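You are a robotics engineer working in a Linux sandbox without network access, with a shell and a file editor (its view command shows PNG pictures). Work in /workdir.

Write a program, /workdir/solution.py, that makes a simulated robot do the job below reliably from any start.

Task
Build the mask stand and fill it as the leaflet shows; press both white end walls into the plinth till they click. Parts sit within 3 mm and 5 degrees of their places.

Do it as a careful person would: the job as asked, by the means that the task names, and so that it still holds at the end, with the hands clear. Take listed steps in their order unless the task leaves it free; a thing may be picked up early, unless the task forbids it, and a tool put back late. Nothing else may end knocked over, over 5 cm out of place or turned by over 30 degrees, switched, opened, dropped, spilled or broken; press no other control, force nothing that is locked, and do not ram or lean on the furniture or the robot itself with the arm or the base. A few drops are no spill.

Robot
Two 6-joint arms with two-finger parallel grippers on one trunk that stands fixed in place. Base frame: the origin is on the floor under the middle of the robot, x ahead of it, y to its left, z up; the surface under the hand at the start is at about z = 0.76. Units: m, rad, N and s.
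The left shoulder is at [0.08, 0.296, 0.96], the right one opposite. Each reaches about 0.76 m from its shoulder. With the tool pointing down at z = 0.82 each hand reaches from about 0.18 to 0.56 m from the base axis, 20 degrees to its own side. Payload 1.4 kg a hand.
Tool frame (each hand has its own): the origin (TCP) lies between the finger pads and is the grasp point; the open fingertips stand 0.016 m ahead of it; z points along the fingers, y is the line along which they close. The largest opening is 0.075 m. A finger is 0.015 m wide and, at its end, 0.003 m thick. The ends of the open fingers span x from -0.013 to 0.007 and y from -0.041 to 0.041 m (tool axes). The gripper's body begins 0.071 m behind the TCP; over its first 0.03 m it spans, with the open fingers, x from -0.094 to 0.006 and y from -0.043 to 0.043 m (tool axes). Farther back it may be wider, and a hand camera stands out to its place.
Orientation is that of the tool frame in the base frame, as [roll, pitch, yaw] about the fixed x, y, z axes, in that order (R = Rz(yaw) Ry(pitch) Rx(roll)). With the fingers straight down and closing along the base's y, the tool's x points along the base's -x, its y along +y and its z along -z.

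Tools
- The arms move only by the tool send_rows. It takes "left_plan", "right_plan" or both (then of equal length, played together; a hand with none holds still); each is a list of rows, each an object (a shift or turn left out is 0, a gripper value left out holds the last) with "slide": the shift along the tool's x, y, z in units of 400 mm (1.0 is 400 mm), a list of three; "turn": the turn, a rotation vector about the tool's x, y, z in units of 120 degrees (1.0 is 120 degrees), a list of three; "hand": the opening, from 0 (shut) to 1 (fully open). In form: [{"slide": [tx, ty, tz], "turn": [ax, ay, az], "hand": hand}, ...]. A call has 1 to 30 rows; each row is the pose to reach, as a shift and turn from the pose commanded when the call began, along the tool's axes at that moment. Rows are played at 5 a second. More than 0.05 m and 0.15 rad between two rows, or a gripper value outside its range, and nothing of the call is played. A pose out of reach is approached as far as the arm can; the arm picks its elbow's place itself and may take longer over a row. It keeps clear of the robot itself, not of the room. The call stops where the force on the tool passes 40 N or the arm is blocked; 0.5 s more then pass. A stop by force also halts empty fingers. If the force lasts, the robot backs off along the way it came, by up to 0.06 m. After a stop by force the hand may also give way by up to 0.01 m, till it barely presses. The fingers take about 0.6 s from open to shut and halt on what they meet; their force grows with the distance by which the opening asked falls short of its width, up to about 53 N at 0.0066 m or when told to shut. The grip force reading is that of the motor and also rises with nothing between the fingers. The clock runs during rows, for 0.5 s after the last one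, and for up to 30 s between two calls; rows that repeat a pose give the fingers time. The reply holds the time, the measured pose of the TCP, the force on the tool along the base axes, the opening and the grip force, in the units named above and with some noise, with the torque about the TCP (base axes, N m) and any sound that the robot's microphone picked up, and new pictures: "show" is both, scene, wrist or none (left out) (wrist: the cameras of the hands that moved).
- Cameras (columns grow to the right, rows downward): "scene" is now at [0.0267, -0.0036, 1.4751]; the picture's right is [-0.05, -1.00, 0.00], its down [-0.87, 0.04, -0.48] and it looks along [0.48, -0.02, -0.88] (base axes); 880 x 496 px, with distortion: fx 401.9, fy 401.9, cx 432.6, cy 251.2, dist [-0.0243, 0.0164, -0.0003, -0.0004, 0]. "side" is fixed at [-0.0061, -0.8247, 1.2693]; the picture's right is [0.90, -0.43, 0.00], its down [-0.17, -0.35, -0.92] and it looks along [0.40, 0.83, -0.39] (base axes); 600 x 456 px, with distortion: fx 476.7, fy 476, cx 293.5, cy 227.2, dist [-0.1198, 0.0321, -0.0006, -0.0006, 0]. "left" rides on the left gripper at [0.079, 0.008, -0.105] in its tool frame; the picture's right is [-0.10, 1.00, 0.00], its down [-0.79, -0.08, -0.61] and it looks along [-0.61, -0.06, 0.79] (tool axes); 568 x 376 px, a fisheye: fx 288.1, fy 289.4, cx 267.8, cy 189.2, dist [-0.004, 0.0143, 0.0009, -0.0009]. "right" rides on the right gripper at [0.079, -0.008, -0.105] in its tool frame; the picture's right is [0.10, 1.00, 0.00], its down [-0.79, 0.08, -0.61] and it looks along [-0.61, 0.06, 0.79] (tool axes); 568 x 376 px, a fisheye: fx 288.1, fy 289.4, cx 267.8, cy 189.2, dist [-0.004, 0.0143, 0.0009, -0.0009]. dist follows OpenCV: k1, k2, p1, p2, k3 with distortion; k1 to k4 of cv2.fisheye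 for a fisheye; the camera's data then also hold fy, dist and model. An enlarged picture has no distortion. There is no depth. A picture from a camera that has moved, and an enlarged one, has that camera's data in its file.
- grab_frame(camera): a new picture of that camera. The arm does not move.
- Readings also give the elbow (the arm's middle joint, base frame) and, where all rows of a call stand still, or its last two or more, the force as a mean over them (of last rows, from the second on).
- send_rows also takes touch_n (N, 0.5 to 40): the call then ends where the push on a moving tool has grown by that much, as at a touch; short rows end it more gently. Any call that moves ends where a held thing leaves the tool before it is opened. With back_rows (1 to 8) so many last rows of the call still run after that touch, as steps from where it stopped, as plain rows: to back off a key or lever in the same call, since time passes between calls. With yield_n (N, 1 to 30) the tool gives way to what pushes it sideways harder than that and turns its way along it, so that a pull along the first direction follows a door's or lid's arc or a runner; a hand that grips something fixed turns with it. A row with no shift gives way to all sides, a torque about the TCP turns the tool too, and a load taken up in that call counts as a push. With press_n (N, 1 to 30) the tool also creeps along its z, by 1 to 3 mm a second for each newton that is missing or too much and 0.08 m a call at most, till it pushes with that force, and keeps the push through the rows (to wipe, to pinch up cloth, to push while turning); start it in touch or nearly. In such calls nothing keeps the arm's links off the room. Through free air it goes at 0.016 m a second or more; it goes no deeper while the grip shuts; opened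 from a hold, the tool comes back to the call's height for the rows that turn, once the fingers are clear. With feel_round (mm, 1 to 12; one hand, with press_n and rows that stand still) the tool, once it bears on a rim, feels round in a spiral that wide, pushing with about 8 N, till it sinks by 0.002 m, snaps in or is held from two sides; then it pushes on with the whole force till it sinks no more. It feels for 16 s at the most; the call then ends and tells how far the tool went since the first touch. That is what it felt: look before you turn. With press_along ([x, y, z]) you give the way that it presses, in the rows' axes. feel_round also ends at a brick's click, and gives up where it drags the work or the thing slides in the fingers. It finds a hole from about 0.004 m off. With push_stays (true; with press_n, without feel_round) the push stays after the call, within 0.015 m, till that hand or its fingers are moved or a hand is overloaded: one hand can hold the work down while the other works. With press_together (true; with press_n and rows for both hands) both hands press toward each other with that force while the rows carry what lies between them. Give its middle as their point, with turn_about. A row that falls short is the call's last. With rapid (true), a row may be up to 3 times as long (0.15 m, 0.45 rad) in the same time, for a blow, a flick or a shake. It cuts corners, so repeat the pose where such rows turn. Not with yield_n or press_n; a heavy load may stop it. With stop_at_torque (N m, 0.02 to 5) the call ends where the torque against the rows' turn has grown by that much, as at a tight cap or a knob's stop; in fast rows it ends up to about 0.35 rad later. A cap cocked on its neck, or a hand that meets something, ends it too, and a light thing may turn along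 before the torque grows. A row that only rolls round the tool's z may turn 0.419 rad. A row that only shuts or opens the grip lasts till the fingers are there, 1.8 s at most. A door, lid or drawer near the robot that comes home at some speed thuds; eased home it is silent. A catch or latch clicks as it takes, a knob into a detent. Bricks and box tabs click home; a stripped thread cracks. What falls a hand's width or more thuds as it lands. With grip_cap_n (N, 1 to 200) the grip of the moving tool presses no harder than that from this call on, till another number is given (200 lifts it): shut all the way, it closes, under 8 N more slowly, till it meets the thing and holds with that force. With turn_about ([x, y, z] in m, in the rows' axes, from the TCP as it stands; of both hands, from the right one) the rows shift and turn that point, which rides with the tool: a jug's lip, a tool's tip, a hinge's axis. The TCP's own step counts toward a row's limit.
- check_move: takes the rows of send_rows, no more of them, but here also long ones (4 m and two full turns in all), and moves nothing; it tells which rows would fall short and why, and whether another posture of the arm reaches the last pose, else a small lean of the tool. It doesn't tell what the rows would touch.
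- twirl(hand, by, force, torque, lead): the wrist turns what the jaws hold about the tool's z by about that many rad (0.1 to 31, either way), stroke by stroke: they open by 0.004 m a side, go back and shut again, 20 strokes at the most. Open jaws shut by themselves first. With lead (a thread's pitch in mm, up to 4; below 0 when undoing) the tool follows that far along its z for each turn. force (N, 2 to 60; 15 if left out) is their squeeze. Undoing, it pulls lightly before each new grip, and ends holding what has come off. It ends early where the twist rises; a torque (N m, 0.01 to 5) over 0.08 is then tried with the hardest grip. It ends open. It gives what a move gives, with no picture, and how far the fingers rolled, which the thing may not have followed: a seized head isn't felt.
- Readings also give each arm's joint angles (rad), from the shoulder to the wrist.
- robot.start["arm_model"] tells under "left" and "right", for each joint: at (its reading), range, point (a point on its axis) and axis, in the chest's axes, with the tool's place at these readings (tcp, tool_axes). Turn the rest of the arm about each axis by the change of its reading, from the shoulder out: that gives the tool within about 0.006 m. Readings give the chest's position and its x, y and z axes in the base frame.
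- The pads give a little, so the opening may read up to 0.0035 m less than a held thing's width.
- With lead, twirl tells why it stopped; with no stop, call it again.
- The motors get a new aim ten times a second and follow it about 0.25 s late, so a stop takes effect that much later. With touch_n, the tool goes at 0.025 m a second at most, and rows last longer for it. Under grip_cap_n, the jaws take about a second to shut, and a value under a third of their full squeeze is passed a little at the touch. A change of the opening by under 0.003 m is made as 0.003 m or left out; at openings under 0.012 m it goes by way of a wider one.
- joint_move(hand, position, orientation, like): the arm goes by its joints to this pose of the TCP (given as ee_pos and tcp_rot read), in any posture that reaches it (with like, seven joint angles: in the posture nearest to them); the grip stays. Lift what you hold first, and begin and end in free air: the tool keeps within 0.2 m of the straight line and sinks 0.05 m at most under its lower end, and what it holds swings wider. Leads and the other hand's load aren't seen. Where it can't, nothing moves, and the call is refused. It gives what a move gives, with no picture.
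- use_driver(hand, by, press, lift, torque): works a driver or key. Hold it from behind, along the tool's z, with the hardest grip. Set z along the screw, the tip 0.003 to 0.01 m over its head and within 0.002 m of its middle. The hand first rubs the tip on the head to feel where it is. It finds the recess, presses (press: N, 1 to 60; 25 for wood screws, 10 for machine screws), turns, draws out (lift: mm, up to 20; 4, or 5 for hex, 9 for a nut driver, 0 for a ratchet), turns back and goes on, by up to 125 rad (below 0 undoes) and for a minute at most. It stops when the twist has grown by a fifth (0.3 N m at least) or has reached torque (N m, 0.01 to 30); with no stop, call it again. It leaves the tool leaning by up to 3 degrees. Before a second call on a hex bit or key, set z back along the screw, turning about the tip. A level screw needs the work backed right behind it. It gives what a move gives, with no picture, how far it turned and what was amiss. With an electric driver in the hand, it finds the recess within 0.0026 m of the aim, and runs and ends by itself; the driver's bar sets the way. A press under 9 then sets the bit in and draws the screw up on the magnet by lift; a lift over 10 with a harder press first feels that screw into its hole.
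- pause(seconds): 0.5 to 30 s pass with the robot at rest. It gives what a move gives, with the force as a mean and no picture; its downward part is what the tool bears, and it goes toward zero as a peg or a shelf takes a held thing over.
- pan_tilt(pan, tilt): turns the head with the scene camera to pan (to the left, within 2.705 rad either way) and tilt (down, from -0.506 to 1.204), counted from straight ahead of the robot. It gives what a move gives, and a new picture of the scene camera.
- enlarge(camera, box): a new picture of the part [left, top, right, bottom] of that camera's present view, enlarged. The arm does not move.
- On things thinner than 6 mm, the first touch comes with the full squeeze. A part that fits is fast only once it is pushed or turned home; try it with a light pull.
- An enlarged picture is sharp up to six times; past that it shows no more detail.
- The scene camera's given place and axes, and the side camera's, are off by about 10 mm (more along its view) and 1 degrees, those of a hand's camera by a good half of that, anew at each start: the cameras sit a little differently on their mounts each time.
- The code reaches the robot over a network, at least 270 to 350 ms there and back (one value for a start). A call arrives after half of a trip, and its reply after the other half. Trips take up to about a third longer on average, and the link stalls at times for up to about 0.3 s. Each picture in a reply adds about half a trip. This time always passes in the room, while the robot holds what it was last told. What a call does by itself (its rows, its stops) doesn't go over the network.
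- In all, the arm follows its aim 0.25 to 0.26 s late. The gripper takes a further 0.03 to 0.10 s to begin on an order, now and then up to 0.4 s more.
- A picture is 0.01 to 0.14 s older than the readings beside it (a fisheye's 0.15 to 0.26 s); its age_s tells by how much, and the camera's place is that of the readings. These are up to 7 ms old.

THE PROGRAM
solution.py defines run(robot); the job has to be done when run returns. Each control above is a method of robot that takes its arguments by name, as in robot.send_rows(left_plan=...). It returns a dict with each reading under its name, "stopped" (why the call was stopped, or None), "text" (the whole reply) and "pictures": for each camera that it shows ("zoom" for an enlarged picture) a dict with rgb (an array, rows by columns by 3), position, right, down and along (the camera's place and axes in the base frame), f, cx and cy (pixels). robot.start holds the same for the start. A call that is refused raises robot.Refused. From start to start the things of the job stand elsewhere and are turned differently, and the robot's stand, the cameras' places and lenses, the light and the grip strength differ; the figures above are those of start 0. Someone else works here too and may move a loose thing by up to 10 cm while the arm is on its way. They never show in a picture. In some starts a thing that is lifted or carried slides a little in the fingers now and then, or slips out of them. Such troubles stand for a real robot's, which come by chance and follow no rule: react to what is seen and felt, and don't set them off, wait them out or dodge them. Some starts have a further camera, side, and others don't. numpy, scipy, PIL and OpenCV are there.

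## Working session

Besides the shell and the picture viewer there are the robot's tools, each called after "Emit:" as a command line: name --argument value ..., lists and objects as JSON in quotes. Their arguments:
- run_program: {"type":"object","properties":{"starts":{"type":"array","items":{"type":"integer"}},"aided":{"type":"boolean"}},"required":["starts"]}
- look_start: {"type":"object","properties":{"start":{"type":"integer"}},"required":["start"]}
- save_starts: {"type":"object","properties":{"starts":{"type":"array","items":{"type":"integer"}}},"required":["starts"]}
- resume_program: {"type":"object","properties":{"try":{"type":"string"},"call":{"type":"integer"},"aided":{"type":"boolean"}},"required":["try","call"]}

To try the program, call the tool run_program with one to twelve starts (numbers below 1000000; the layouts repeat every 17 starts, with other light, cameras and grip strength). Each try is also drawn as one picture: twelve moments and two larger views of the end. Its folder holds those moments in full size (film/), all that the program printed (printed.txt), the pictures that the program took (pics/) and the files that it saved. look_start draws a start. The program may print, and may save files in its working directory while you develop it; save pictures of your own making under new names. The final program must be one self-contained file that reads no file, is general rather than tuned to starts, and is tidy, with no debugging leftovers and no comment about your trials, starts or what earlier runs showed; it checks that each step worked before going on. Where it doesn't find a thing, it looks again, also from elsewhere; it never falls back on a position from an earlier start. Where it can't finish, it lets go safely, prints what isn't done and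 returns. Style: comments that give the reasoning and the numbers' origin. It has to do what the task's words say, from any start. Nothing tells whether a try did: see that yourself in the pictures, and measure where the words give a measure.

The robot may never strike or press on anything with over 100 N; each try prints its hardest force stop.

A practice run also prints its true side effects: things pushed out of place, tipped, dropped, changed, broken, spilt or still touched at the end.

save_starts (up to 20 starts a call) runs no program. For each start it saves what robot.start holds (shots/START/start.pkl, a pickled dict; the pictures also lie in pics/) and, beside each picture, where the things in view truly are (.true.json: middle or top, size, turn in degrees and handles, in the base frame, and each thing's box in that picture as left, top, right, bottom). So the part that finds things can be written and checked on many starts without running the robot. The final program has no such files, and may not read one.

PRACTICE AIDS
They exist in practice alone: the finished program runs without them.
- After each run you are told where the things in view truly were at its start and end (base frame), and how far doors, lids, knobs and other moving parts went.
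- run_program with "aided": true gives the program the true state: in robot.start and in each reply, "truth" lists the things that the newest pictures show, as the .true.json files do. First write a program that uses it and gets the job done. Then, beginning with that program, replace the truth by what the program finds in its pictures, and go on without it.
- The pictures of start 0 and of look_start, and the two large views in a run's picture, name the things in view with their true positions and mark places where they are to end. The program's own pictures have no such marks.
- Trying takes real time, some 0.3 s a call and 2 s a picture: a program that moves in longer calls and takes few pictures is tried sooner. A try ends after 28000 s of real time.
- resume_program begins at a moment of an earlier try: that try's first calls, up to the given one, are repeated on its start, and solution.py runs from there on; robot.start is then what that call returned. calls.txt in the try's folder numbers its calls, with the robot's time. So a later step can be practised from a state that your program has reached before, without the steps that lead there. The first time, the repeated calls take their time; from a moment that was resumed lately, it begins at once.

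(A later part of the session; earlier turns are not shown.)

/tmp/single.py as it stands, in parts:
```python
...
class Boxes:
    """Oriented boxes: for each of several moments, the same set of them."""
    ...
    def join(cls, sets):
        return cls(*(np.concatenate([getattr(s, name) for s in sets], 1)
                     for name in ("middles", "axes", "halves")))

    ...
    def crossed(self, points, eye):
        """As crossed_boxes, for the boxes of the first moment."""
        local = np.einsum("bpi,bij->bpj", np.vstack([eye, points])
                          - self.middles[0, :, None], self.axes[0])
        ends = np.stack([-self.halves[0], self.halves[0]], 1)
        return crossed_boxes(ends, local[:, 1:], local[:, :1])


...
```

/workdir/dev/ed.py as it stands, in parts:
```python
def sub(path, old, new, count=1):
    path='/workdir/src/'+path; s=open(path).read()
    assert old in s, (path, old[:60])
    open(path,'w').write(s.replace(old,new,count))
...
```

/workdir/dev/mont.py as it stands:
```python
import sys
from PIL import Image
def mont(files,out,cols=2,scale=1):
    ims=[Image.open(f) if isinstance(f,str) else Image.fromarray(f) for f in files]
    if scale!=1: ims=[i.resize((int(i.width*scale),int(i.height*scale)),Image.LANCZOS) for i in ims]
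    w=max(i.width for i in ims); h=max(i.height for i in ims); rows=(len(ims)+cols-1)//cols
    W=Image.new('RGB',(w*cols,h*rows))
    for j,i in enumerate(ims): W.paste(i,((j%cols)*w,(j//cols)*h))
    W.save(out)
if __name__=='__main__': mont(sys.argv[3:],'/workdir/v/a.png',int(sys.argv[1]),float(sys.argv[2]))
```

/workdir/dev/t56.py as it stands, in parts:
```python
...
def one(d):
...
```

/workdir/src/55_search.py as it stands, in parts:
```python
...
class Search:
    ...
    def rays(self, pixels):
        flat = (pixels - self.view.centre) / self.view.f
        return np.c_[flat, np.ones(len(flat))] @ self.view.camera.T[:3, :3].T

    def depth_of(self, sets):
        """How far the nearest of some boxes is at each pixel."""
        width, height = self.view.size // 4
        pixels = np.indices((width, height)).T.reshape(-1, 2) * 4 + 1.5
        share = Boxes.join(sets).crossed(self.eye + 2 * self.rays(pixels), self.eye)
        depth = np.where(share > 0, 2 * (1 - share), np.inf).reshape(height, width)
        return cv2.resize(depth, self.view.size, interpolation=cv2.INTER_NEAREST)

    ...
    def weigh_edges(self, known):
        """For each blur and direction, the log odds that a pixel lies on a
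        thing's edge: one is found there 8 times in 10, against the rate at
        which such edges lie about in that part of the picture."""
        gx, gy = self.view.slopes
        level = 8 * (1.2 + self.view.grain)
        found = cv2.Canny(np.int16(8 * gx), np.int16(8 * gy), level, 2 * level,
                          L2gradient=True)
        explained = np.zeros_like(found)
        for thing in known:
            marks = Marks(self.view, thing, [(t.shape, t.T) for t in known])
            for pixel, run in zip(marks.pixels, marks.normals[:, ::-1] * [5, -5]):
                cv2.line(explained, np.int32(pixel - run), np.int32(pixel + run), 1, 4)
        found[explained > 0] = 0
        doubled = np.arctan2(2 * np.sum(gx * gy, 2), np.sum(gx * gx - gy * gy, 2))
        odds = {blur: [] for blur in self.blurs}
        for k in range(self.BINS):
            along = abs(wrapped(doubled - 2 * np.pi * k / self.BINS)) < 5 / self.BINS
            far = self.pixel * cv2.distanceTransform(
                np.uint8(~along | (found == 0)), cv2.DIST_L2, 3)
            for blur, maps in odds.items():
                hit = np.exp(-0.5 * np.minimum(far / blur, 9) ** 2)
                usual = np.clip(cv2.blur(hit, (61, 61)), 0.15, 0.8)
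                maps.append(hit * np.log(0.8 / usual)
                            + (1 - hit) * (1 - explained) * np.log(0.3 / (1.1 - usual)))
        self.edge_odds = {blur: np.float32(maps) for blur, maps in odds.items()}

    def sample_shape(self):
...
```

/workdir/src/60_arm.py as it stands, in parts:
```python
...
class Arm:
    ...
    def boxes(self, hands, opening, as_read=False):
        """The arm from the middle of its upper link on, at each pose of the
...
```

```bash
cd /workdir; cat src/80_grips.py src/65_route.py src/20_kinematics.py
```

```text
# ------------------------------------------------------------------- grips

REACH_MARGIN = 0.09  # rad; the sag and the tremor need about half of it
WALL_TILT = 11 * DEG  # a wall goes into its slot leaning towards the robot
# A finger seen from the side, in millimetres along the tool's x and z.
FINGER_SIDE = np.vstack([np.linspace(a, b, 20) for a, b in pairwise(
    [(7, 0, -12), (7, 0, 16), (-4, 0, 16), (-13, 0, 7), (-20, 0, -12)])]) * MM

# Ways to hold a part: the hand's poses in the part's frame and what each of
# them costs, the part's width between the fingers, and the most play that
# these can have on either side.
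Grips = namedtuple("Grips", "holds costs width play")


def face_grips(shape, edges, depths, pitch, slants):
    """Grips on a part's two faces over some of its edges (0 is the top, 180
    the foot), so many millimetres deep and apart. The hand may slant within
    the part's plane."""
    holds, costs = [], []
    for edge in edges:
        frame = at(*shape.middle) @ spin(X, edge * DEG)
        _, long, high = abs(frame[:3, :3]) @ shape.size / 2 / MM
        end = (round(long) - 15) // pitch * pitch
        for y, depth, slant, side in product(range(-end, end + 1, pitch), depths,
                                             slants, (-90, 90)):
            if depth < 2 * high - 20:
                holds.append(frame @ at(0, y * MM, (high - depth) * MM)
                             @ spin(X, slant * DEG) @ spin(Z, side * DEG) @ DOWN)
                costs.append((slant / 45) ** 2 + (y / 60) ** 2 + ((depth - 18) / 25) ** 2)
    holds, costs = np.array(holds), np.array(costs)
    hand = Boxes.riding(holds, np.vstack([HAND_BODY, HAND_CAMERA]))
    clear = hand.clearance(Boxes.riding(at(), shape.bounds), 0.01) > 5 * MM
    return Grips(holds[clear], costs[clear], shape.size[0], 0.012)


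def flat_grips(part):
    """Pinches on the edges of a part that lies flat, with the fingertips 1 mm
    above its underside: across its height, or with one finger in a notch."""
    shape, thick = part.shape, part.shape.size[0]
    down = -np.sign(part.T[2, 0]) * X
    # Each pinch: its spots (y, z in mm), its axis, width and play, and the way
    # along z to the floor of its notch, which the finger stops 2 mm short of.
    pinches = [([(y, shape.middle[2] / MM) for y in range(-75, 76, 15)],
                Z, shape.size[2], 0.008, 0)]
    if shape is RAIL:
        pinches.append(([(-111.8, 9), (111.8, 9)], Y, 12.4 * MM, 5 * MM, 1))
    if shape is WALL:
        pinches.append(([(-31.3, 122), (31.3, 122)], Y, 49.4 * MM, 4 * MM, -1))
    for spots, axis, width, play, inward in pinches:
        holds, costs = [], []
        for (y, z), side, slant in product(spots, (-1, 1), range(-60, 61, 2)):
            R = np.c_[np.cross(side * axis, down), side * axis, down] @ turn(Y * slant * DEG)
            finger = FINGER_SIDE @ R.T
            depths = finger @ down
            touching = finger[depths > depths.max() - thick]
            aside = (inward * (touching[:, 2] * inward).max() * Z if inward
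                     else touching[:, 1].mean() * Y)
            holds.append(pose(R, np.array([0, y, z]) * MM - aside
                              + down * (thick / 2 - MM - depths.max())))
            # A thin part swings in the fingers unless it is held near its middle.
            costs.append((slant / 45) ** 2 + abs(y) * MM / (5 * thick))
        if width < Arm.WIDEST:
            yield Grips(np.array(holds), np.array(costs), width,
                        min(play, (Arm.WIDEST - width) / 2))


def awkwardness(arm, hands, opening, obstacles, least_gap=1.5 * MM, margin=REACH_MARGIN):
    """A cost for each pose of the hand, which grows as it nears the arm's
    limits or an obstacle, and is infinite where it comes too near."""
    spare = arm.spare(hands)
    cost = np.full(len(hands), np.inf)
    can = np.flatnonzero(spare > margin)
    for some in np.array_split(can, len(can) // 200 + 1):
        if len(some):
            room = arm.boxes(hands[some], opening).clearance(obstacles, 0.02) / MM
            tight = np.where(room > 1, 4 / np.maximum(room, 1), 5 - room)
            cost[some] = np.where(room * MM > least_gap, 0.07 / spare[some] + tight, np.inf)
    return cost


def roomiest_opening(hand, width, obstacles, play=0.012):
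    """The opening at which the fingers keep farthest both from the part
    between them and from all round it. (Under 12 mm they open wider first.)"""
    plays = np.minimum(np.array([4, 6, 8, 10, 12]) * MM, play)
    openings = np.clip(width + 2 * plays, 0.014, Arm.WIDEST)
    rooms = [Boxes.riding(hand, finger_boxes(opening)).clearance(obstacles)[0]
             for opening in openings]
    return openings[np.argmax(np.minimum(plays, rooms))]


def way_out(arm, hand, opening, obstacles, far):
    """A pose from which the fingers can come in straight, and to which they
    can leave: back along the tool, straight up, or something in between. At
    the end of the arm's reach, a shorter way has to do."""
    for share in (1, 0.7, 0.45):
        ends = [shifted(hand, share * far * unit(up * Z - (1 - up) * hand[:3, 2]))
                for up in (0, 0.35, 0.7, 1)]
        costs = [awkwardness(arm, np.array(line(hand, end, 0.01, 1)), opening,
                             obstacles, -1, 0.04).sum() for end in ends]
        if min(costs) < np.inf:
            break
    return ends[np.argmin(costs)]


def leaning(holds, degrees):
    """The same grips with the hand leaning across the part's plane."""
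    closings = spin(Y, degrees * DEG) @ holds
    closings[..., :3, 3] = holds[..., :3, 3]
    return closings


def tipped(part, degrees):
    """The pose of a standing part once it is tipped onto an edge of its foot."""
    return part.T @ turned_about(np.sign(degrees) * part.shape.high[0] * X, Y, degrees * DEG)


class Plan:
    """What it costs either hand to take a part, to pass it on and to place
    it. Where one hand takes it well and the other places it well, or where
    it has to be taken by its edges, it goes from hand to hand."""

    HANDOVER = 2.0  # about what a grip at a slant of 60 degrees costs

    def __init__(self, bench, part, failures=0):
        self.bench, self.part, self.failures = bench, part, failures
        self.obstacles = {arm: bench.obstacles(arm, [part], parked=True) for arm in bench.arms}
        # Where the hand doesn't fit between the walls, a panel may be let go a
        # little early: it is deep in its grooves by then, and slides home.
        self.places = list(product([part.place] + [part.place @ HALF_TURN] * part.either_way,
                                   (0, 0.015, 0.03) if part in bench.panels else (0,)))
        self.fine = face_grips(part.shape, [0], (-1, 4, 12, 22, 35), 15, range(-70, 71, 10))
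        self.coarse = face_grips(part.shape, [0], (12, 22, 35), 30, range(-60, 61, 20))
        self.between = face_grips(part.shape, (0, 90, 180, 270), [22], 30, range(-40, 41, 20))

    def summed(self, arm, stops, **limits):
        """Half the awkwardness of each grip over some stops of the hand."""
        costs = np.zeros(len(stops[0][0]))
        for hands, opening in stops:
            can = np.isfinite(costs)
            if can.any():
                costs[can] += awkwardness(arm, hands[can], opening,
                                          self.obstacles[arm], **limits) / 2
        return costs

    def placing(self, arm, holds, **limits):
        """The cost of each grip for each way that the part may be placed."""
        part = self.part
        midway = (at(z=part.entry) @ spin(Y, -WALL_TILT) if part in self.bench.walls
                  else at(z=part.entry / 2))
        return np.array([drop / 0.025 + self.summed(arm, [
            (self.bench.plinth.T @ stop @ place @ holds, part.shape.size[0] + 0.006)
            for stop in (at(z=drop), midway, at(z=part.entry + 0.02))], **limits)
            for place, drop in self.places])

    def taking(self, arm, grips, lean=0, lift=0.0):
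        hands = at(z=lift) @ self.part.T @ leaning(grips.holds, lean)
        # Inside the stand the fingers have little room to open.
        play = min(grips.play, 0.004 if self.bench.on_plinth(self.part) else 0.008)
        lifted = at(z=lift + 0.025) @ tipped(self.part, lean) @ grips.holds
        costs = self.summed(arm, [(hands, grips.width + 2 * play), (lifted, grips.width)],
                            least_gap=-MM if lift else 1.5 * MM)
        if lean:
            # The more the hand leans, the deeper the far finger has to get hold.
            room = self.part.shape.high[1:] - abs(grips.holds[:, 1:3, 3])
            costs[(room < np.array([25, 0.85 * abs(lean)]) * MM).any(1)] = np.inf
        # After failures, chance has a say, so that the same grip isn't tried for ever.
        return costs + (lean / 15) ** 2 + self.bench.rng.random(len(hands)) * self.failures / 2

    @cached_property
    def finishing(self):
        return {arm: self.fine.costs + self.placing(arm, self.fine.holds).min(0)
                for arm in self.bench.arms}

    def passing(self, hold, width, options):
        """The cost of going on by each of the other hand's options (grips and
        their costs), next to a hand that holds the part so."""
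        holds, costs = options
        there = Boxes.riding(hold, hand_boxes(width + 0.016))
        room = np.minimum(*(Boxes.riding(holds @ at(z=-back), hand_boxes(
            self.fine.width + 0.024)).clearance(there) for back in (0, 0.05)))
        return self.HANDOVER + costs + np.where(room > 0.015, 0.01 / room.clip(0.015), np.inf)

    @cached_property
    def options(self):
        """For each arm, grips in which it may be handed the part, and the cost
        from there on: first those to hand it back from, then those to place it."""
        last, options = {}, {}
        for arm, costs in self.finishing.items():
            best = np.argsort(costs)[:120]
            last[arm] = self.fine.holds[best], costs[best]
        for arm, (holds, costs) in last.items():
            back = [self.passing(hold, self.fine.width, last[self.bench.other(arm)]).min()
                    for hold in self.between.holds] + self.between.costs / 2
            options[arm] = np.vstack([self.between.holds, holds]), np.r_[back, costs]
        return options

    def first_grip(self):
        """The arm that is to take the part, the set of grips, the one to use
        and the lean of the hand as it comes. A bundle is free to rock, so a
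        hand that has to lean to reach it can tip it into line."""
        part, bench = self.part, self.bench
        stands = part.T[2, 2] > 0.7
        leans = (0, -12, 12, -24, 24, -36, 36) if part in bench.bundles else (0,)
        least, choice = np.inf, None
        for arm, lean in product(bench.arms if stands else [], leans[:3]):
            costs = self.finishing[arm] + self.taking(arm, self.fine, lean)
            if costs.min() < least:
                least, choice = costs.min(), (arm, self.fine, self.fine.holds[costs.argmin()], lean)
        for grips, arm, lean in product([self.coarse] if stands else flat_grips(part),
                                        bench.arms if least > self.HANDOVER + 1 else [], leans):
            # The floor has to be touched, so clearance is judged a bit above.
            costs = self.taking(arm, grips, lean, 0 if stands else 0.006)
            costs += grips.costs * (0.2 if stands else 0.5)
            for k in np.argsort(costs):
                if costs[k] + self.HANDOVER + 1 >= least:
                    break
                cost = costs[k] + self.passing(grips.holds[k], grips.width,
                                               self.options[bench.other(arm)]).min()
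                if cost < least:
                    least, choice = cost, (arm, grips, grips.holds[k], lean)
        print("plan", part.name, "%.1f" % least)
        if not choice:
            raise Trouble(f"no hand can take the {part.name} to its place")
        return choice

    def meeting(self, giver):
        """The other hand's grip, and a pose of the part in the free space over
        the board at which both arms have reach to spare and keep apart; or None."""
        bench, part, taker = self.bench, self.part, self.bench.other(giver)
        holds = self.options[taker][0]
        costs = self.passing(giver.grip, giver.width, self.options[taker])
        poses = np.tile(np.eye(4), (30000, 1, 1))
        poses[:, :3, :3] = Rotation.random(len(poses), random_state=bench.rng).as_matrix()
        poses[:, :3, 3] = bench.rng.uniform((0.3, -0.15, 0.98), (0.5, 0.15, 1.1), (len(poses), 3))
        poses = poses @ at(*-part.shape.middle)
        for k in np.argsort(costs)[:min(12, np.isfinite(costs).sum())]:
            hands = [(arm, poses @ grip @ at(z=-back)) for back in (0, 0.065)
                     for arm, grip in ((giver, giver.grip), (taker, holds[k]))]
            spare = np.min([arm.spare(T) for arm, T in hands], 0)
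            # Hands that point down keep the board in their cameras' view.
            ease = np.where(spare > 0.2, 0.3 / spare.clip(0.2), np.inf) + sum(
                T[:, 2, 2] for _, T in hands[:2])
            for n in np.argsort(ease)[:min(400, np.isfinite(ease).sum())]:
                boxes = [arm.boxes(T[n], 0.05) for arm, T in hands]
                boxes.append(Boxes.riding(poses[n], part.shape.bounds))
                if (Boxes.join(boxes).clearance(self.obstacles[giver])[0] > 0.03
                        and taker.gap_to([T[n] for _, T in hands[1::2]],
                                         giver, hands[0][1][n], 0.05) > 0.012):
                    return holds[k], poses[n]
        return None


# ------------------------------------------------------------------ routes

SWING = np.array([0.5, 0.5, 0.4, 0.25, 0.2, 0.12])  # tool's metres per rad


class Route:
    """A way for an arm from where it is to a pose of its hand: the shortest
    one through random postures that keeps clear, checked lazily."""

    # Fast moves stray by up to 10 mm and slow ones by half of that.
    MARGINS = (25 * MM, 14 * MM)

    def __init__(self, arm, other, goal, obstacles, opening):
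        self.arm, self.goal = arm, goal
        self.obstacles, self.opening = obstacles, opening
        self.guarded = other.boxes(other.hand, other.opening, as_read=True)
        self.ends = np.vstack([arm.q, arm.joints([goal])])
        if arm.chain.spare(self.ends)[1] < -0.01:
            raise Trouble(f"the {arm.side} arm can't reach that far")
        self.end_room = self.room(self.ends)
        self.rng = np.random.default_rng(0)
        for self.margin in self.MARGINS:
            self.corners = self.search()
            if self.corners is not None:
                return
        raise Trouble(f"the {arm.side} arm finds no clear way")

    def room(self, q):
        """For each posture, the gap to all obstacles, and the gap between the
        arms as the robot's guard sees it."""
        arm = self.arm
        hands = arm.calibration.hands(q)
        boxes = [arm.boxes(hands, self.opening)]
        if arm.load:
            boxes.append(Boxes.riding(hands @ inverse(arm.grip),
                                      arm.load.shape.bounds))
        return np.c_[Boxes.join(boxes).clearance(self.obstacles),
                     arm.boxes(hands, self.opening, as_read=True).clearance(self.guarded)]

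    def clear(self, q):
        """The ends may be close to things; from there on the gap has to grow."""
        away = np.linalg.norm((q[:, None] - self.ends) * SWING, axis=2, keepdims=True)
        needed = (self.end_room - 0.25 * abs(self.end_room) - MM + 0.1 * away).min(1)
        return (self.room(q) >= np.minimum(needed, (self.margin, 5 * MM))).all(1)

    @staticmethod
    def between(a, b):
        count = int(np.linalg.norm((b - a) * SWING) / 0.01) + 2
        return np.linspace(a, b, count)

    def exits(self):
        """Postures on straight lines from both ends, to get out of narrows."""
        hands = []
        for T in (self.arm.hand, self.goal):
            across = unit(T[:3, 1] * [1, 1, 0])
            ways = [Z] + [unit(rotated(across, Z, np.array(k * 90 * DEG)) + rise * Z)
                          for k in range(4) for rise in (0, 1)]
            hands += [shifted(T, far * way) for way in ways for far in (0.035, 0.07, 0.11)]
        return self.arm.joints(hands)

    def postures(self, spread, count=200):
        """Poses above the straight way, and postures scattered round them."""
        arm, start, (first, last) = self.arm, self.arm.hand, self.ends
        shares = np.clip(self.rng.uniform(-0.5, 1.5, count), 0, 1)
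        lifts = self.rng.uniform(0, 0.2, count)
        step = gap(start, self.goal)
        q = arm.joints([shifted(nudged(start, share * step), lift * Z)
                        for share, lift in zip(shares, lifts)])
        lost = arm.chain.spare(q) < -0.5
        q[lost] = first + np.outer(shares[lost], last - first)
        q += self.rng.normal(0, spread, q.shape) / np.maximum(SWING, 0.4)
        return np.clip(q, *(arm.chain.limits + [0.06, -0.06]).T)

    def passable(self, a, b):
        return self.clear(self.between(a, b)).all()

    def search(self):
        if self.passable(*self.ends):
            return self.ends
        nodes, checked = self.ends, {}
        for spread in (0, 0.01, 0.04, 0.1, 0.2):
            more = self.postures(spread) if spread else self.exits()
            more = more[self.arm.chain.spare(more) > 0.05]
            nodes = np.vstack([nodes, more[self.clear(more)][:70]])
            lengths = np.linalg.norm((nodes[:, None] - nodes) * SWING, axis=2)
            near = lengths.argsort(1).argsort(1) <= 12
            lengths *= near | near.T
            for _ in range(300):
                for leg, good in checked.items():
                    lengths[leg] *= good
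                before = shortest_path(lengths, indices=0, return_predecessors=True)[1]
                way = [1]
                while way[0] > 0:
                    way.insert(0, before[way[0]])
                if way[0] < 0:
                    break
                legs = list(zip(way, way[1:]))
                for a, b in legs:
                    if (a, b) not in checked:
                        checked[a, b] = checked[b, a] = self.passable(nodes[a], nodes[b])
                if all(checked[leg] for leg in legs):
                    return self.shortened(nodes[way])
        return None

    def shortened(self, corners):
        if len(corners) <= 2:
            return corners
        k = next((k for k in range(len(corners) - 1, 1, -1)
                  if self.passable(corners[0], corners[k])), 1)
        return np.vstack([corners[:1], self.shortened(corners[k:])])

    def rows(self, pace):
        """Joint angles row by row: slow at the corners and where it is tight."""
        rows = []
        for a, b in zip(self.corners, self.corners[1:]):
            q = self.between(a, b)
            gone = np.linalg.norm((q - a) * SWING, axis=1)
            ramp = np.sqrt(0.02 * (np.minimum(gone, gone[-1] - gone) + 0.003))
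            tight = np.maximum(1.5 * (self.room(q)[:, 0] - 7 * MM), 0.007)
            speed = np.minimum(np.minimum(ramp, tight), pace)
            time = np.r_[0, np.cumsum(np.diff(gone) / np.minimum(speed[1:], speed[:-1]))]
            ticks = np.linspace(0, time[-1], int(time[-1]) + 2)[1:]
            rows.append(a + np.outer(np.interp(ticks, time, np.linspace(0, 1, len(q))), b - a))
        return np.vstack(rows)


# ------------------------------------------------------------- kinematics

class Chain:
    """The joints of one arm, as robot.start["arm_model"] gives them.

    A swivel carries three parallel hinges (shoulder, elbow, wrist), then come
    a sideways hinge and the roll, whose axes cross. So the joint angles of a
    tool pose follow in closed form, for many poses at once.
    """

    USED = [0, 1, 3, 4, 5, 6]  # the model's third joint is a locked dummy

    def __init__(self, model, chest):
        self.rest = np.array(model["at"])[self.USED]
        self.limits = np.array(model["range"])[self.USED]
        self.points = apply(chest, np.array(model["point"])[self.USED])
        self.axes = unit(np.array(model["axis"])[self.USED] @ chest[:3, :3].T)
        axes = Rotation.from_matrix(np.array(model["tool_axes"]).T)
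        self.tool = chest @ pose(axes.as_matrix(), model["tcp"])
        self.shoulder = self.points[1]
        roll, axis = self.points[5], self.axes[5]
        self.cross = roll + axis * ((self.points[4] - roll) @ axis)
        self.cross_in_tool = apply(inverse(self.tool), self.cross)

    def forward(self, q):
        """The tool's pose for each row of joint angles."""
        T = self.tool
        turns = (np.reshape(q, (-1, 6)) - self.rest).T
        for point, axis, angle in zip(self.points[::-1], self.axes[::-1],
                                      turns[::-1]):
            step = np.tile(np.eye(4), (len(angle), 1, 1))
            step[:, :3, :3] = Rotation.from_rotvec(np.outer(angle, axis)).as_matrix()
            step[:, :3, 3] = point - step[:, :3, :3] @ point
            T = step @ T
        return T

    def jacobian(self, q):
        """How the tool is nudged by a turn of each joint."""
        here, *there = self.forward(q + 1e-4 * np.eye(7, 6, -1))
        return np.array([gap(here, T) for T in there]).T / 1e-4

    def solve(self, poses):
        """Joint angles, and the places of elbow, wrist and axis crossing."""
        T = np.asarray(poses).reshape(-1, 4, 4)
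        swivel, hinge = self.axes[0], self.axes[1]
        base, shoulder, elbow, wrist = self.points[:4]
        level = np.array([1.0, 1.0, 0.0])
        cross = T[:, :3, 3] + T[:, :3, :3] @ self.cross_in_tool
        q0 = angle_about(swivel, (self.cross - base) * level,
                         (cross - base) * level)
        # Everything else is worked out with the swivel turned back.
        ahead = rotated(T[:, :3, 2], swivel, -q0)
        side = rotated(T[:, :3, 0], swivel, -q0)
        aim = base + rotated(cross - base, swivel, -q0)
        pitch = angle_about(hinge, np.cross(hinge, self.tool[:3, 2]),
                            np.cross(hinge, ahead))
        aim = aim - rotated(self.cross - wrist, hinge, pitch) - shoulder
        upper, fore = elbow - shoulder, wrist - elbow
        a, b = np.linalg.norm(upper), np.linalg.norm(fore)
        cosine = (np.sum(aim ** 2, 1) - a * a - b * b) / (2 * a * b)
        bend = angle_about(hinge, upper, fore)
        q2 = np.sign(bend) * np.arccos(np.clip(cosine, -1, 1)) - bend
        q1 = angle_about(hinge, upper + rotated(fore, hinge, q2), aim)
        q3 = wrapped(pitch - q1 - q2)
        sideways = rotated(self.axes[4], hinge, pitch)
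        q4 = angle_about(sideways, rotated(self.tool[:3, 2], hinge, pitch),
                         ahead)
        rolled = rotated(rotated(self.tool[:3, 0], hinge, pitch), sideways, q4)
        q5 = angle_about(ahead * np.sign(self.axes[5] @ self.tool[:3, 2]),
                         rolled, side)
        signs = np.r_[1, np.sign(self.axes[1:4] @ hinge), 1, 1]
        q = self.rest + np.stack([q0, q1, q2, q3, q4, q5], 1) * signs
        q[:, 5] = wrapped(q[:, 5])
        links = [shoulder + rotated(upper, hinge, q1), shoulder + aim]
        links = [base + rotated(p - base, swivel, q0) for p in links]
        return q, np.stack(links + [cross], 1)

    def spare(self, q):
        """The least distance (rad) to a joint's limit; below 0 out of reach.
        A nearly straight elbow follows badly, so that counts as a limit too."""
        slack = np.minimum(q - self.limits[:, 0], self.limits[:, 1] - q)
        return np.minimum(slack.min(1), q[:, 2] - 0.45)
```

```bash
cd /workdir/dev; cat t60.py dumps.py; cat t56.py; cat flow.py; cat ed.py; cat t60.out; ls
```

```text
"""candidate fits for each dump, in a 'stay' and a 'slide' scenario"""
from dumps import *
import shim; shim.DUMP=False
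TG=pickle.load(open('truthgrips.pkl','rb'))
def data(fit,part):
    if not fit.marks: return None
    return dict(T=part.T,sure=np.concatenate(fit.sure),J=np.vstack([m.jacobian([part]) for m in fit.marks]),
        view=np.concatenate([np.full(len(m),m.view.camera.name=='scene camera') for m in fit.marks]),rim=np.concatenate([m.rim for m in fit.marks]))
def one(f):
    b,arm,views,d=load_dump(f); p=arm.load; rng=np.random.default_rng(int(f[-7:-4]))
    held=arm.camera.T@inverse(arm.grip@arm.mount); p.T=held; e=TG[f]-apply(held,p.shape.middle)
    real=np.linalg.norm((e@held[:3,:3])[1:])>.004
    if real: p.T=shifted(held,e)
    Fit(views,[p],b.things,[p],[b.load_prior(arm,1.5,2 if real else 1)],60); right=p.T
    closing=arm.hand[:3,1]; down=unit(closing*closing[2]-Z); s=rng.uniform(5,30)
    slid=turned_about(arm.hand[:3,3],closing,rng.normal(0,2.5)*DEG)@shifted(right,-s*MM*down)
    out=[]
    for kind,prior in ((('real',held) if real else ('stay',held)),('slide',slid)):
        cs=[]
        for fall,slide in ((0,1),(0,4),(8,5),(16,5),(24,5),(32,5)):
            p.T=shifted(prior,fall*MM*down)
            cs.append(data(Fit(views,[p],b.things,[p],[b.load_prior(arm,min(d['loose'],2),slide)],int(20*slide)),p))
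        out.append(dict(f=f,kind=kind,name=p.name,prior=prior,right=right,true=TG[f],cs=cs,middle=p.shape.middle,down=down,caller=d['caller'][-2],hand=arm.hand))
    return out
if __name__=='__main__':
    from multiprocessing import Pool
    fs=[f for f in TG if pickle.load(open(f,'rb'))['caller'][-2] not in('descend',)]
    print(len(TG),len(fs))
    pickle.dump(sum(Pool(2).map(one,fs,4),[]),open('cands.pkl','wb'))
from shim import *
class R: start=pickle.load(open('/workdir/shots/0/start.pkl','rb')); Refused=Exception
_b=None
def load_dump(f):
    global _b
    if _b is None: _b=Bench(Rec(R()))
    b=_b; d=pickle.load(open(f,'rb')); every={t.name:t for t in [b.board,b.blocks,b.plinth,b.leaflet]+b.parts}
    for t in every.values(): t.carrier=None; t.T=None
    for n,(T,c) in d['things'].items(): every[n].T=T
    for n,(T,c) in d['things'].items():
        if c: every[n].ride_on(every[c])
    for a in b.arms: a.load=None
    arm=getattr(b,d['side']); arm.load=every[d['load']]; arm.grip=d['grip']; arm.mount=d['mount']; arm.camera.T=d['camera']
    arm.leftover=np.zeros(6); arm.leftover=gap(arm.hand,d['hand'])
    views=[]
    for v,cam in zip(d['views'],(arm.camera,b.head)):
        cam.T=v['T']; w=View(dict(f=v['f'],cx=v['centre'][0]+.5,cy=v['centre'][1]+.5,rgb=cv2.imdecode(v['png'],1)),cam); w.blockers=Boxes(*v['b']); views.append(w)
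    return b,arm,views,d
def true_middle(d,b,part):
    """the part's true middle in the program's frame, by way of the plinth"""
    ts=d['truth'] or []; w=part.name.split()
    pl=[t for t in ts if t['name']=='mask stand plinth']
    c=[t for t in ts if w[-1] in t['name'] and (w[-1] in('wall','rail') or w[0] in t['name'])]
    if not c or not pl: return None
    P=layouts.truth_pose(pl[0],PLINTH); P=P@HALF_TURN if P[0,0]<0 else P
    ms=[apply(b.plinth.T@inverse(P),t['centre']) for t in c]
    me=apply(part.T,part.shape.middle)
    return min(ms,key=lambda m:np.linalg.norm(m-me))
if __name__=='__main__':
    for f in sorted(glob.glob('/workdir/runs/%s/d???.pkl'%sys.argv[1]))[:int(sys.argv[2])]:
        b,arm,views,d=load_dump(f); p=arm.load
        p.T=arm.camera.T@inverse(arm.grip@arm.mount); m=true_middle(d,b,p); e0=apply(p.T,p.shape.middle)
        lib.DUMP=False; shim=sys.modules['shim']; shim.DUMP=False
        b.follow_load(arm,views,d['loose']); e1=apply(p.T,p.shape.middle)
        print(f[-7:-4],p.name,d['caller'][-2:],'prior err',None if m is None else (e0-m)/MM,'found err',None if m is None else (e1-m)/MM,'moved',(e1-e0)/MM)
"""replay the first two scene pictures of every full run through find_board + identification"""
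from shim import *
class R: start=pickle.load(open('/workdir/shots/0/start.pkl','rb')); Refused=Exception
def one(d):
    n=int(d.split('start')[1]); L=layouts.layout(n%17)
    fs=[f for f in sorted(glob.glob(d+'/pics/*zoom.png'))[:3] if Image.open(f).size[0]==880]
    if len(fs)<2: return None
    b=Bench(Rec(R())); b.lens=readpic(d+'/pics/000_scene.png'); b.head.T=camera_pose(b.lens)
    def view(f):
        v=View(readpic(f),b.head); v.blockers=Boxes.riding(at(z=5),HAND_BODY); return v
    log=[]; lib.print=lambda *a:log.append(a); t=time.process_time()
    v=view(fs[0])
    if not(identify(b,b.plinth,v) and identify(b,b.board,v)): return d+' NO BOARD'
    identify(b,b.leaflet,v); v=view(fs[1]); b.aim_head(v,.3)
    off=b.board.T@inverse(L['board']); o=[]
    for p in b.search_order:
        log.clear(); ok=identify(b,p,v)
        keys=['wall 1','wall 2'] if p in b.walls else ['rail' if p is b.rail else p.name]
        if not ok: o.append('MISS '+p.name); continue
        e=min(np.linalg.norm(apply(p.T,p.shape.middle)-apply(off@L[k],p.shape.middle)) for k in keys)
        ms=sorted((float(a[3].split()[1])*float(a[3].split()[0])*float(a[3].split()[2]) for a in log),reverse=True)
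        o.append(('WRONG %s %.0f '%(p.name,e/MM) if e>.012 else '')+'%.0f'%ms[0])
    return d.split('/')[-1]+' L%d '%(n%17)+' '.join(o)+' %.0fs'%(time.process_time()-t)
if __name__=='__main__':
    from multiprocessing import Pool
    ds={}
    for d in sorted(glob.glob('/workdir/runs/0[3-9]*')):
        if os.path.exists(d+'/log.txt') and 'cand plinth' in open(d+'/log.txt').read().split('checkpoint')[0]: ds[d.split('start')[1]]=d
    if sys.argv[1:]: ds={k:v for k,v in ds.items() if k in sys.argv[1:]}
    for x in Pool(2).imap(one,list(ds.values())):
        if x: print(x,flush=True)
import sys; sys.path.insert(0,'/workdir/dev')
import shim; from shim import *
def run(robot): full(robot)
def sub(path, old, new, count=1):
    path='/workdir/src/'+path; s=open(path).read()
    assert old in s, (path, old[:60])
    open(path,'w').write(s.replace(old,new,count))
def between(path,a,b,new):
    path='/workdir/src/'+path; s=open(path).read(); i=s.index(a); j=s.index(b,i) if b else len(s)
    open(path,'w').write(s[:i]+new+s[j:])
551 354
__pycache__
base.py
bias.pkl
build.py
bundles.py
camsA.pkl
camsB.pkl
dumps.py
e1.py
e2.py
e3.py
ed.py
ev.sh
far.py
flow.py
layouts.py
lg.sh
lib.py
mont.py
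press.py
press2.py
press3.py
resume.txt
s1.py
s2.py
s3.py
s4.py
s5.py
s6.py
seg.sh
shim.py
single_v1.py
smoke.py
stand.py
t1.py
t10.py
t11.py
t12.py
t13.py
t14.py
t15.py
t16.py
t17.py
t18.py
t19.py
t2.py
t20.py
t21.py
t22.py
t23.py
t24.py
t25.py
t26.py
t27.py
t28.py
t29.py
t3.py
t30.py
t31.py
t32.py
t4.py
t40.py
t41.py
t42.py
t43.py
t44.py
t45.py
t46.py
t47.py
t48.py
t49.py
t5.py
t50.py
t51.py
t52.py
t53.py
t54.py
t55.py
t56.py
t57.py
t58.py
t59.py
t6.py
t60.out
t60.py
t7.py
t8.py
t9.py
tr.sh
truthgrips.pkl
walls.py
walls2.py
```

```bash
cd /workdir/dev; cat shim.py lib.py ev.sh smoke.py; ls ../runs | tail -30; df -h /workdir | tail -1; free -m
```

```text
"""Development harness: recorder, checkpoints, overlays."""
import sys; sys.path.insert(0,'/workdir/dev')
import lib; lib.load()
from lib import *
import layouts
np.set_printoptions(precision=2,suppress=True,linewidth=200)
class Rec:
    def __init__(s,robot,n=0): s._r=robot; s.start=robot.start; s.Refused=robot.Refused; s.n=n; s.last=robot.start; s.truth=None
    def __getattr__(s,name):
        if name.startswith('_'): raise AttributeError(name)
        def f(**kw):
            s.n+=1; r=getattr(s._r,name)(**kw); s.last=r if 'time' in r else s.last
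            if r.get('truth'): s.truth=r['truth']
            for l in r['text'].split('\n'):
                if any(w in l.lower() for w in('sound','click','thud','stopped','slid','heard')): print(f'  [{s.n}] {l[:200]}')
            return r
        return f
class P(pickle.Pickler):
    def persistent_id(s,o): return 'robot' if isinstance(o,Rec) else None
def save(bench,name):
    with open(f'cp_{name}.pkl','wb') as f: P(f).dump((bench,bench.robot.controls.n))
    print('checkpoint',name,'call',bench.robot.controls.n)
def restore(path,rec=None):
    if rec is None:
        class R: start=pickle.load(open('/workdir/shots/0/start.pkl','rb')); Refused=Exception
        rec=Rec(R())
    class U(pickle.Unpickler):
        def persistent_load(s,i): return rec
    b,n=U(open(path,'rb')).load()
    rec.n=n
    if not hasattr(b.robot,'sounds'):
        h=b.robot.heard; b.robot.sounds=['pop']*(h['pop']>b.pops); b.robot.latched=h['snap']-h['pop']
        for w in b.walls: w.click_force=w.click_force or np.inf
    for t in [b.board,b.blocks,b.plinth,b.leaflet]+b.parts:
        w=t.name.split(); t.shape={'board':BOARD,'blocks':BLOCKS,'plinth':PLINTH,'leaflet':LEAFLET,'wall':WALL,'rail':RAIL,'panel':PANELS.get(w[0]),'bundle':BUNDLES.get(w[0])}[w[-1]]
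    b.search_order=b.panels+b.walls+b.bundles+[b.rail]
    return b
def fmt(g): return '[%s | %s]'%(' '.join('%.1f'%x for x in g[:3]/MM),' '.join('%.1f'%x for x in g[3:]/DEG))
def overlay(fit,name):
    ims=[]
    for v in dict.fromkeys(m.view for m in fit.marks):
        im=np.ascontiguousarray(v.rgb.astype(np.uint8))
        for m,s in zip(fit.marks,fit.sure):
            if m.view is v:
                for p,k in zip(m.pixels,s): cv2.circle(im,tuple((p*16).astype(int)),13,(0,255,0) if k>.4 else (255,0,0),-1,cv2.LINE_AA,4)
        ims.append(im)
    if ims:
        h=max(i.shape[0] for i in ims); Image.fromarray(np.hstack([np.pad(i,((0,h-i.shape[0]),(0,0),(0,0))) for i in ims])).save(name+'.jpg',quality=88)
_look=Bench.look
def look(self,arm,*a,**k):
    before=arm.hand; g0=arm.grip; t=time.process_time(); fit=_look(self,arm,*a,**k); n=self.robot.controls.n
    overlay(fit,'o%03d'%n)
    with open('looks.txt','a') as lf: print(n,arm.side[0],'%d %.2f'%fit.support(),int(bool(arm.load)),*('%.5f'%x for x in np.r_[arm.q,(arm.camera.T@inverse(arm.mount))[:3].ravel()]),file=lf)
    sup=' '.join('%s:%d/%.2f'%(b.name.replace(' ','')[:7],*fit.support(b)) for b in fit.free if b.shape is not None)
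    extra=''
    if arm.load and fit.H is not None:
        i=6*fit.free.index(arm.load); extra=' grip'+fmt(gap(g0,arm.grip))+' sd'+fmt(np.sqrt(np.diag(np.linalg.inv(fit.H)))[i:i+6])
    print(f'  [{n}] look {arm.side[0]} d{fmt(gap(before,arm.hand))} all:%d/%.2f'%fit.support(),sup,extra,'%.1fs'%(time.process_time()-t))
    return fit
Bench.look=look
_shows=lib.shows
def shows(fit,thing,*a):
    if sys._getframe(1).f_code.co_name=='size_up':
        rec=sys._getframe(1).f_locals['bench'].robot.controls; overlay(fit,'u%03d'%rec.n)
        for t in rec.truth or []:
            if t['name'].startswith(thing.name.split()[0]) and 'bundle' in t['name']: print('truth',t['tilt'],t['centre'],'mine %.1f'%np.degrees(np.arccos(thing.T[2,2])),apply(thing.T,thing.shape.middle)/MM)
    return _shows(fit,thing,*a)
lib.shows=shows
def traced(name):
    real=getattr(Arm,name)
    def f(self,q,*a,**k):
        q0=self.q.copy()
        try: return real(self,q,*a,**k)
        finally:
            e=gap(self.chain.forward(q[-1])[0],self.chain.forward(self.q)[0])
            with open('trace.txt','a') as t: print(self.robot.controls.n,self.side[0],name[0]+('' if k.get('free',True) else '!'),'q',self.q,'move',((q[-1]-q0)*1e3).round().astype(int),'err',((self.q-q[-1])*1e3).round().astype(int),'sag',(self.sag*1e3).round().astype(int),fmt(e),('foot '+fmt(np.r_[self.load.T[:3,3]*1,0,0,0])) if self.load else '',file=t)
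    setattr(Arm,name,f)
traced('follow'); traced('creep')
def from_truth(b,start):
    L=layouts.layout(start%17)
    b.board.T=L['board']; b.blocks.local=np.eye(4); b.plinth.T=L['plinth']; b.walls[0].T=L['wall 1']; b.walls[1].T=L['wall 2']; b.rail.T=L['rail']
    for p in b.panels+b.bundles: p.T=L[p.name]
    b.leaflet.T=L['board']@at(*{0:(.255,-.06),5:(.245,-.02),12:(.245,-.04),13:(.25,.013),15:(.24,-.036),16:(.25,-.08)}.get(start%17,(.25,-.06)),-.0105)@spin(Y,LEAFLET_LEAN)
def start_no(): return int(os.getcwd().split('start')[-1].split('_')[0])
def boot(robot):
    robot=Rec(robot); b=Bench(robot); from_truth(b,start_no()); b.leaflet.T=None
    for a in b.arms: b.park(a)
    v=b.head_view(apply(b.board.T,[[-.16,-.36,0],[-.16,.36,0],[.3,.4,.1],[.3,-.4,0]]))
    Fit([v],b.things,b.things,[b.head],[Prior(b.head,b.head.T,10,1)],200); f=Fit([v],b.things,b.things,[b.head],[Prior(b.head,b.head.T,2,.3)],50); overlay(f,'head')
    for a,y in ((b.left,.08),(b.right,-.1)):
        H=shifted(b.plinth.T@spin(Y,-25*DEG)@DOWN,[-.08,y,.19]); b.travel(a,H,.075)
        v=b.hand_view(a); m=a.mount; print('mount',b.calibrate_mount(a,v),fmt(gap(m,a.mount)))
        b.look(a,[b.plinth])
        if a is b.left: b.park(a)
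    return b
def brief(n=3000):
    """keep the console short; everything goes to log.txt"""
    import builtins; f=open('log.txt','w'); real=builtins.print
    def p(*a,**k):
        real(*a,file=f,flush=True)
        if a and str(a[0]).startswith(('#','Not ')): real(*[str(x)[:90] for x in a])
    builtins.print=p
def begin(robot):
    """fresh boot, or the checkpoint named in dev/resume.txt when resumed"""
    brief()
    if robot.start['time']==0: return boot(robot)
    return restore('/workdir/runs/'+open('/workdir/dev/resume.txt').read().strip(),Rec(robot))
def full(robot):
    """the real run(), logged; a resumed try goes on from the checkpoint in dev/resume.txt"""
    brief(); rec=Rec(robot); real=lib.survey; t0=time.time()
    def survey(b):
        save(b,'%03d'%rec.n); print('== t=%.0f'%rec.last['time'],[p.name for p in b.parts if not p.carrier][:1]); real(b)
    lib.survey=survey
    if robot.start['time']>0:
        b=restore('/workdir/runs/'+open('/workdir/dev/resume.txt').read().strip(),rec); b.panels[1].mouth=.106; lib.Bench.__init__=lambda s,r:s.__dict__.update(b.__dict__); lib.get_ready=lambda b:None
    try: lib.run(rec)
    finally: print('# end t=%.0f real=%.0f calls=%d'%(rec.last['time'],time.time()-t0,rec.n))
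_follow=Bench.follow_load
def follow_load(self,arm,views,loose):
    if DUMP:
        rec=self.robot.controls
        d=dict(side=arm.side,load=arm.load.name,grip=arm.grip,mount=arm.mount,hand=arm.hand,camera=arm.camera.T,loose=loose,truth=rec.truth,
            things={t.name:(t.T,t.carrier and t.carrier.name) for t in self.things},caller=[f.name for f in __import__('traceback').extract_stack()][-7:-3],
            views=[dict(png=cv2.imencode('.png',v.rgb.astype(np.uint8))[1],f=v.f,centre=v.centre,T=v.camera.T,b=(v.blockers.middles,v.blockers.axes,np.array(v.blockers.halves))) for v in views])
        pickle.dump(d,open('d%03d.pkl'%rec.n,'wb'))
    return _follow(self,arm,views,loose)
DUMP=True; Bench.follow_load=follow_load
import pickle,glob,json,sys,os,time
from PIL import Image
def load(*names):
    for f in sorted(glob.glob('/workdir/src/*.py')):
        if not names or os.path.basename(f)[:2] in names: exec(compile(open(f).read(),f,'exec'),globals())
def campose(p): return pose(Rotation.from_matrix(np.stack([p['right'],p['down'],p['along']],1)).as_matrix(),p['position'])
def readpic(f):
    p=json.load(open(f[:-4]+'.json')); p['rgb']=np.array(Image.open(f).convert('RGB')); return p
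def draw(view,bodies,solids=None,scale=1):
    im=cv2.resize(view.rgb.astype(np.uint8),None,fx=scale,fy=scale,interpolation=cv2.INTER_CUBIC)
    placed=[(b.shape,b.T) for b in (solids or bodies)]
    for b in bodies:
        m=Marks(view,b,placed)
        if not len(m): continue
        o,s=m.edges(3); sure=match(o,s,np.zeros(len(m)),1.0)[1]
        for p,k in zip(m.pixels,sure):
            cv2.circle(im,tuple((((p+0.5)*scale-0.5)*16).astype(int)),int(14),(0,255,0) if k>0.4 else (255,0,0),-1,cv2.LINE_AA,4)
    return im
from mont import mont
#!/bin/bash
# events of a run, on one line
for r in "$@"; do echo "--- $r"; grep -v "^[0-9]\|\] look\|^cand\|checkpoint\|^touch\|^push" /workdir/runs/$r/log.txt | python3 -c "
import sys,re
o=[]
for l in sys.stdin:
    l=' '.join(l.split())
    v=[float(x) for x in re.findall(r'-?\d[\d.]*',l)]
    if l.startswith(('dip','in ')): l='%s%.0f'%(l[0],min(v[2],v[5]) if l[0]=='d' else max(v[2],v[5]))
    if l.startswith('stage'): l='s%.0f/%.0f'%((v[4]+v[7])/2,v[1])
    if l=='drop 0': continue
    if l.startswith('seat'): l='S(%.2f: %.1f %.1f %.1f|%.1f)'%(*v[1:5],max(map(abs,v[5:])))
    l=l.replace('heard: ','').replace('; the commanded pose is now the measured one','').replace('== t=','\n ').replace(\"'\",'')
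    if 'trouble' in l and 'was stopped' in l: continue
    o.append(l)
print(' '.join(o))" | cut -c1-${W:-400}; done
"""Drive steps against a perfect-servo fake robot with canned pictures, to catch exceptions."""
from shim import *
import tempfile; os.chdir(tempfile.mkdtemp())
run='/workdir/runs/053_start151'
pics=sorted(glob.glob(run+'/pics/*zoom.png'))
scene=readpic([f for f in pics if Image.open(f).size[0]==880][3]); hand=readpic([f for f in pics if Image.open(f).size[0]!=880][8])
class Fake:
    Refused=ZeroDivisionError; start=pickle.load(open('/workdir/shots/0/start.pkl','rb'))
    def reply(s):
        r=dict(s.start); r['text']=''; r['stopped']=None
        for a in b.arms:
            T=a.chain.forward(a.chain.solve(s.T[a.side])[0]-s.sag[a.side])[0]
            r[a.side+'_ee_pos']=T[:3,3]; r[a.side+'_tcp_rot']=Rotation.from_matrix(T[:3,:3]).as_euler('xyz'); r[a.side+'_gripper_width']=s.w[a.side]
        return r
    def send_rows(s,**k):
        for side in('left','right'):
            if side+'_plan' in k:
                row=k[side+'_plan'][-1]; s.T[side]=s.T[side]@pose(turn(np.array(row['turn'])*120*DEG),np.array(row['slide'])*.4)
                if 'hand' in row: s.w[side]=max(row['hand']*.075,getattr(b,side).width)
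        return s.reply()
    def pause(s,**k): return s.reply()
    def joint_move(s,**k): return s.reply()
    def enlarge(s,camera,box): r=s.reply(); r['pictures']={'zoom':scene if camera=='scene' else hand}; return r
def load(cp):
    global b
    f=Fake(); b=restore(cp,Rec(f)); f.T={a.side:a.order for a in b.arms}; f.w={a.side:a.opening for a in b.arms}; f.sag={a.side:a.sag.copy() for a in b.arms}
    return b
if __name__=='__main__':
    lib.shows=lambda *a:True; lib.survey=lambda b:None; lib.identify=lambda *a:None
    real=Bench.look
    def look(s,arm,*a,**k):
        keep=[(t,t.T) for t in s.things]; g=arm.grip; left=arm.leftover; learn=arm.calibration.learn; arm.calibration.learn=lambda *a:None
        f=real(s,arm,*a,**k); set_poses(*zip(*keep)); arm.grip=g; arm.leftover=left; return f
    Bench.look=look
    b=load(run+'/cp_014.pkl')
    print(attempt(b,make_stroke,b.bundles[0]))
    b=load(run+'/cp_014.pkl')
    for p in (b.walls[0],b.panels[0]):
        print(attempt(b,install,p,0))
047_start117
048_start117
049_start117
050_start117
051_start113
052_start136
053_start138
053_start139
053_start140
053_start141
053_start142
053_start144
053_start145
053_start147
053_start148
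053_start149
053_start151
053_start152
054_start153
054_start155
054_start157
054_start158
054_start159
054_start160
054_start163
054_start164
054_start165
054_start168
054_start169
054_start185
/dev/vda        252G   15G   67G  18% /
               total        used        free      shared  buff/cache   available
Mem:            3984         534        2774          13         927        3450
Swap:              0           0           0
```

```bash
cd /workdir/dev; python3 - <<'E'
from ed import *
sub('55_search.py','''        share = Boxes.join(sets).crossed(self.eye + 2 * self.rays(pixels), self.eye)
''','''        boxes, ends = Boxes.join(sets), self.eye + 2 * self.rays(pixels)
        share = np.concatenate([boxes.crossed(some, self.eye)
                                for some in np.array_split(ends, 30)])
''')
sub('55_search.py','''        odds = {blur: [] for blur in self.blurs}
''','''        self.edge_odds = {blur: np.zeros((self.BINS, *found.shape), np.float16)
                          for blur in self.blurs}
''')
sub('55_search.py','''            for blur, maps in odds.items():''','''            for blur, maps in self.edge_odds.items():''')
sub('55_search.py','''                maps.append(hit * np.log(0.8 / usual)
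                            + (1 - hit) * (1 - explained) * np.log(0.3 / (1.1 - usual)))
        self.edge_odds = {blur: np.float32(maps) for blur, maps in odds.items()}
''','''                maps[k] = (hit * np.log(0.8 / usual)
                           + (1 - hit) * (1 - explained) * np.log(0.3 / (1.1 - usual)))
''')
E
cat > t61.py <<'E'
from t56 import *
import resource
print(resource.getrusage(0).ru_maxrss/1024)
print(one('/workdir/runs/054_start168'))
print(resource.getrusage(0).ru_maxrss/1024)
E
python3 t61.py
```

```text
94.125
054_start168 L15 44 77 23 76 69 35 35 69 27s
206.765625
```

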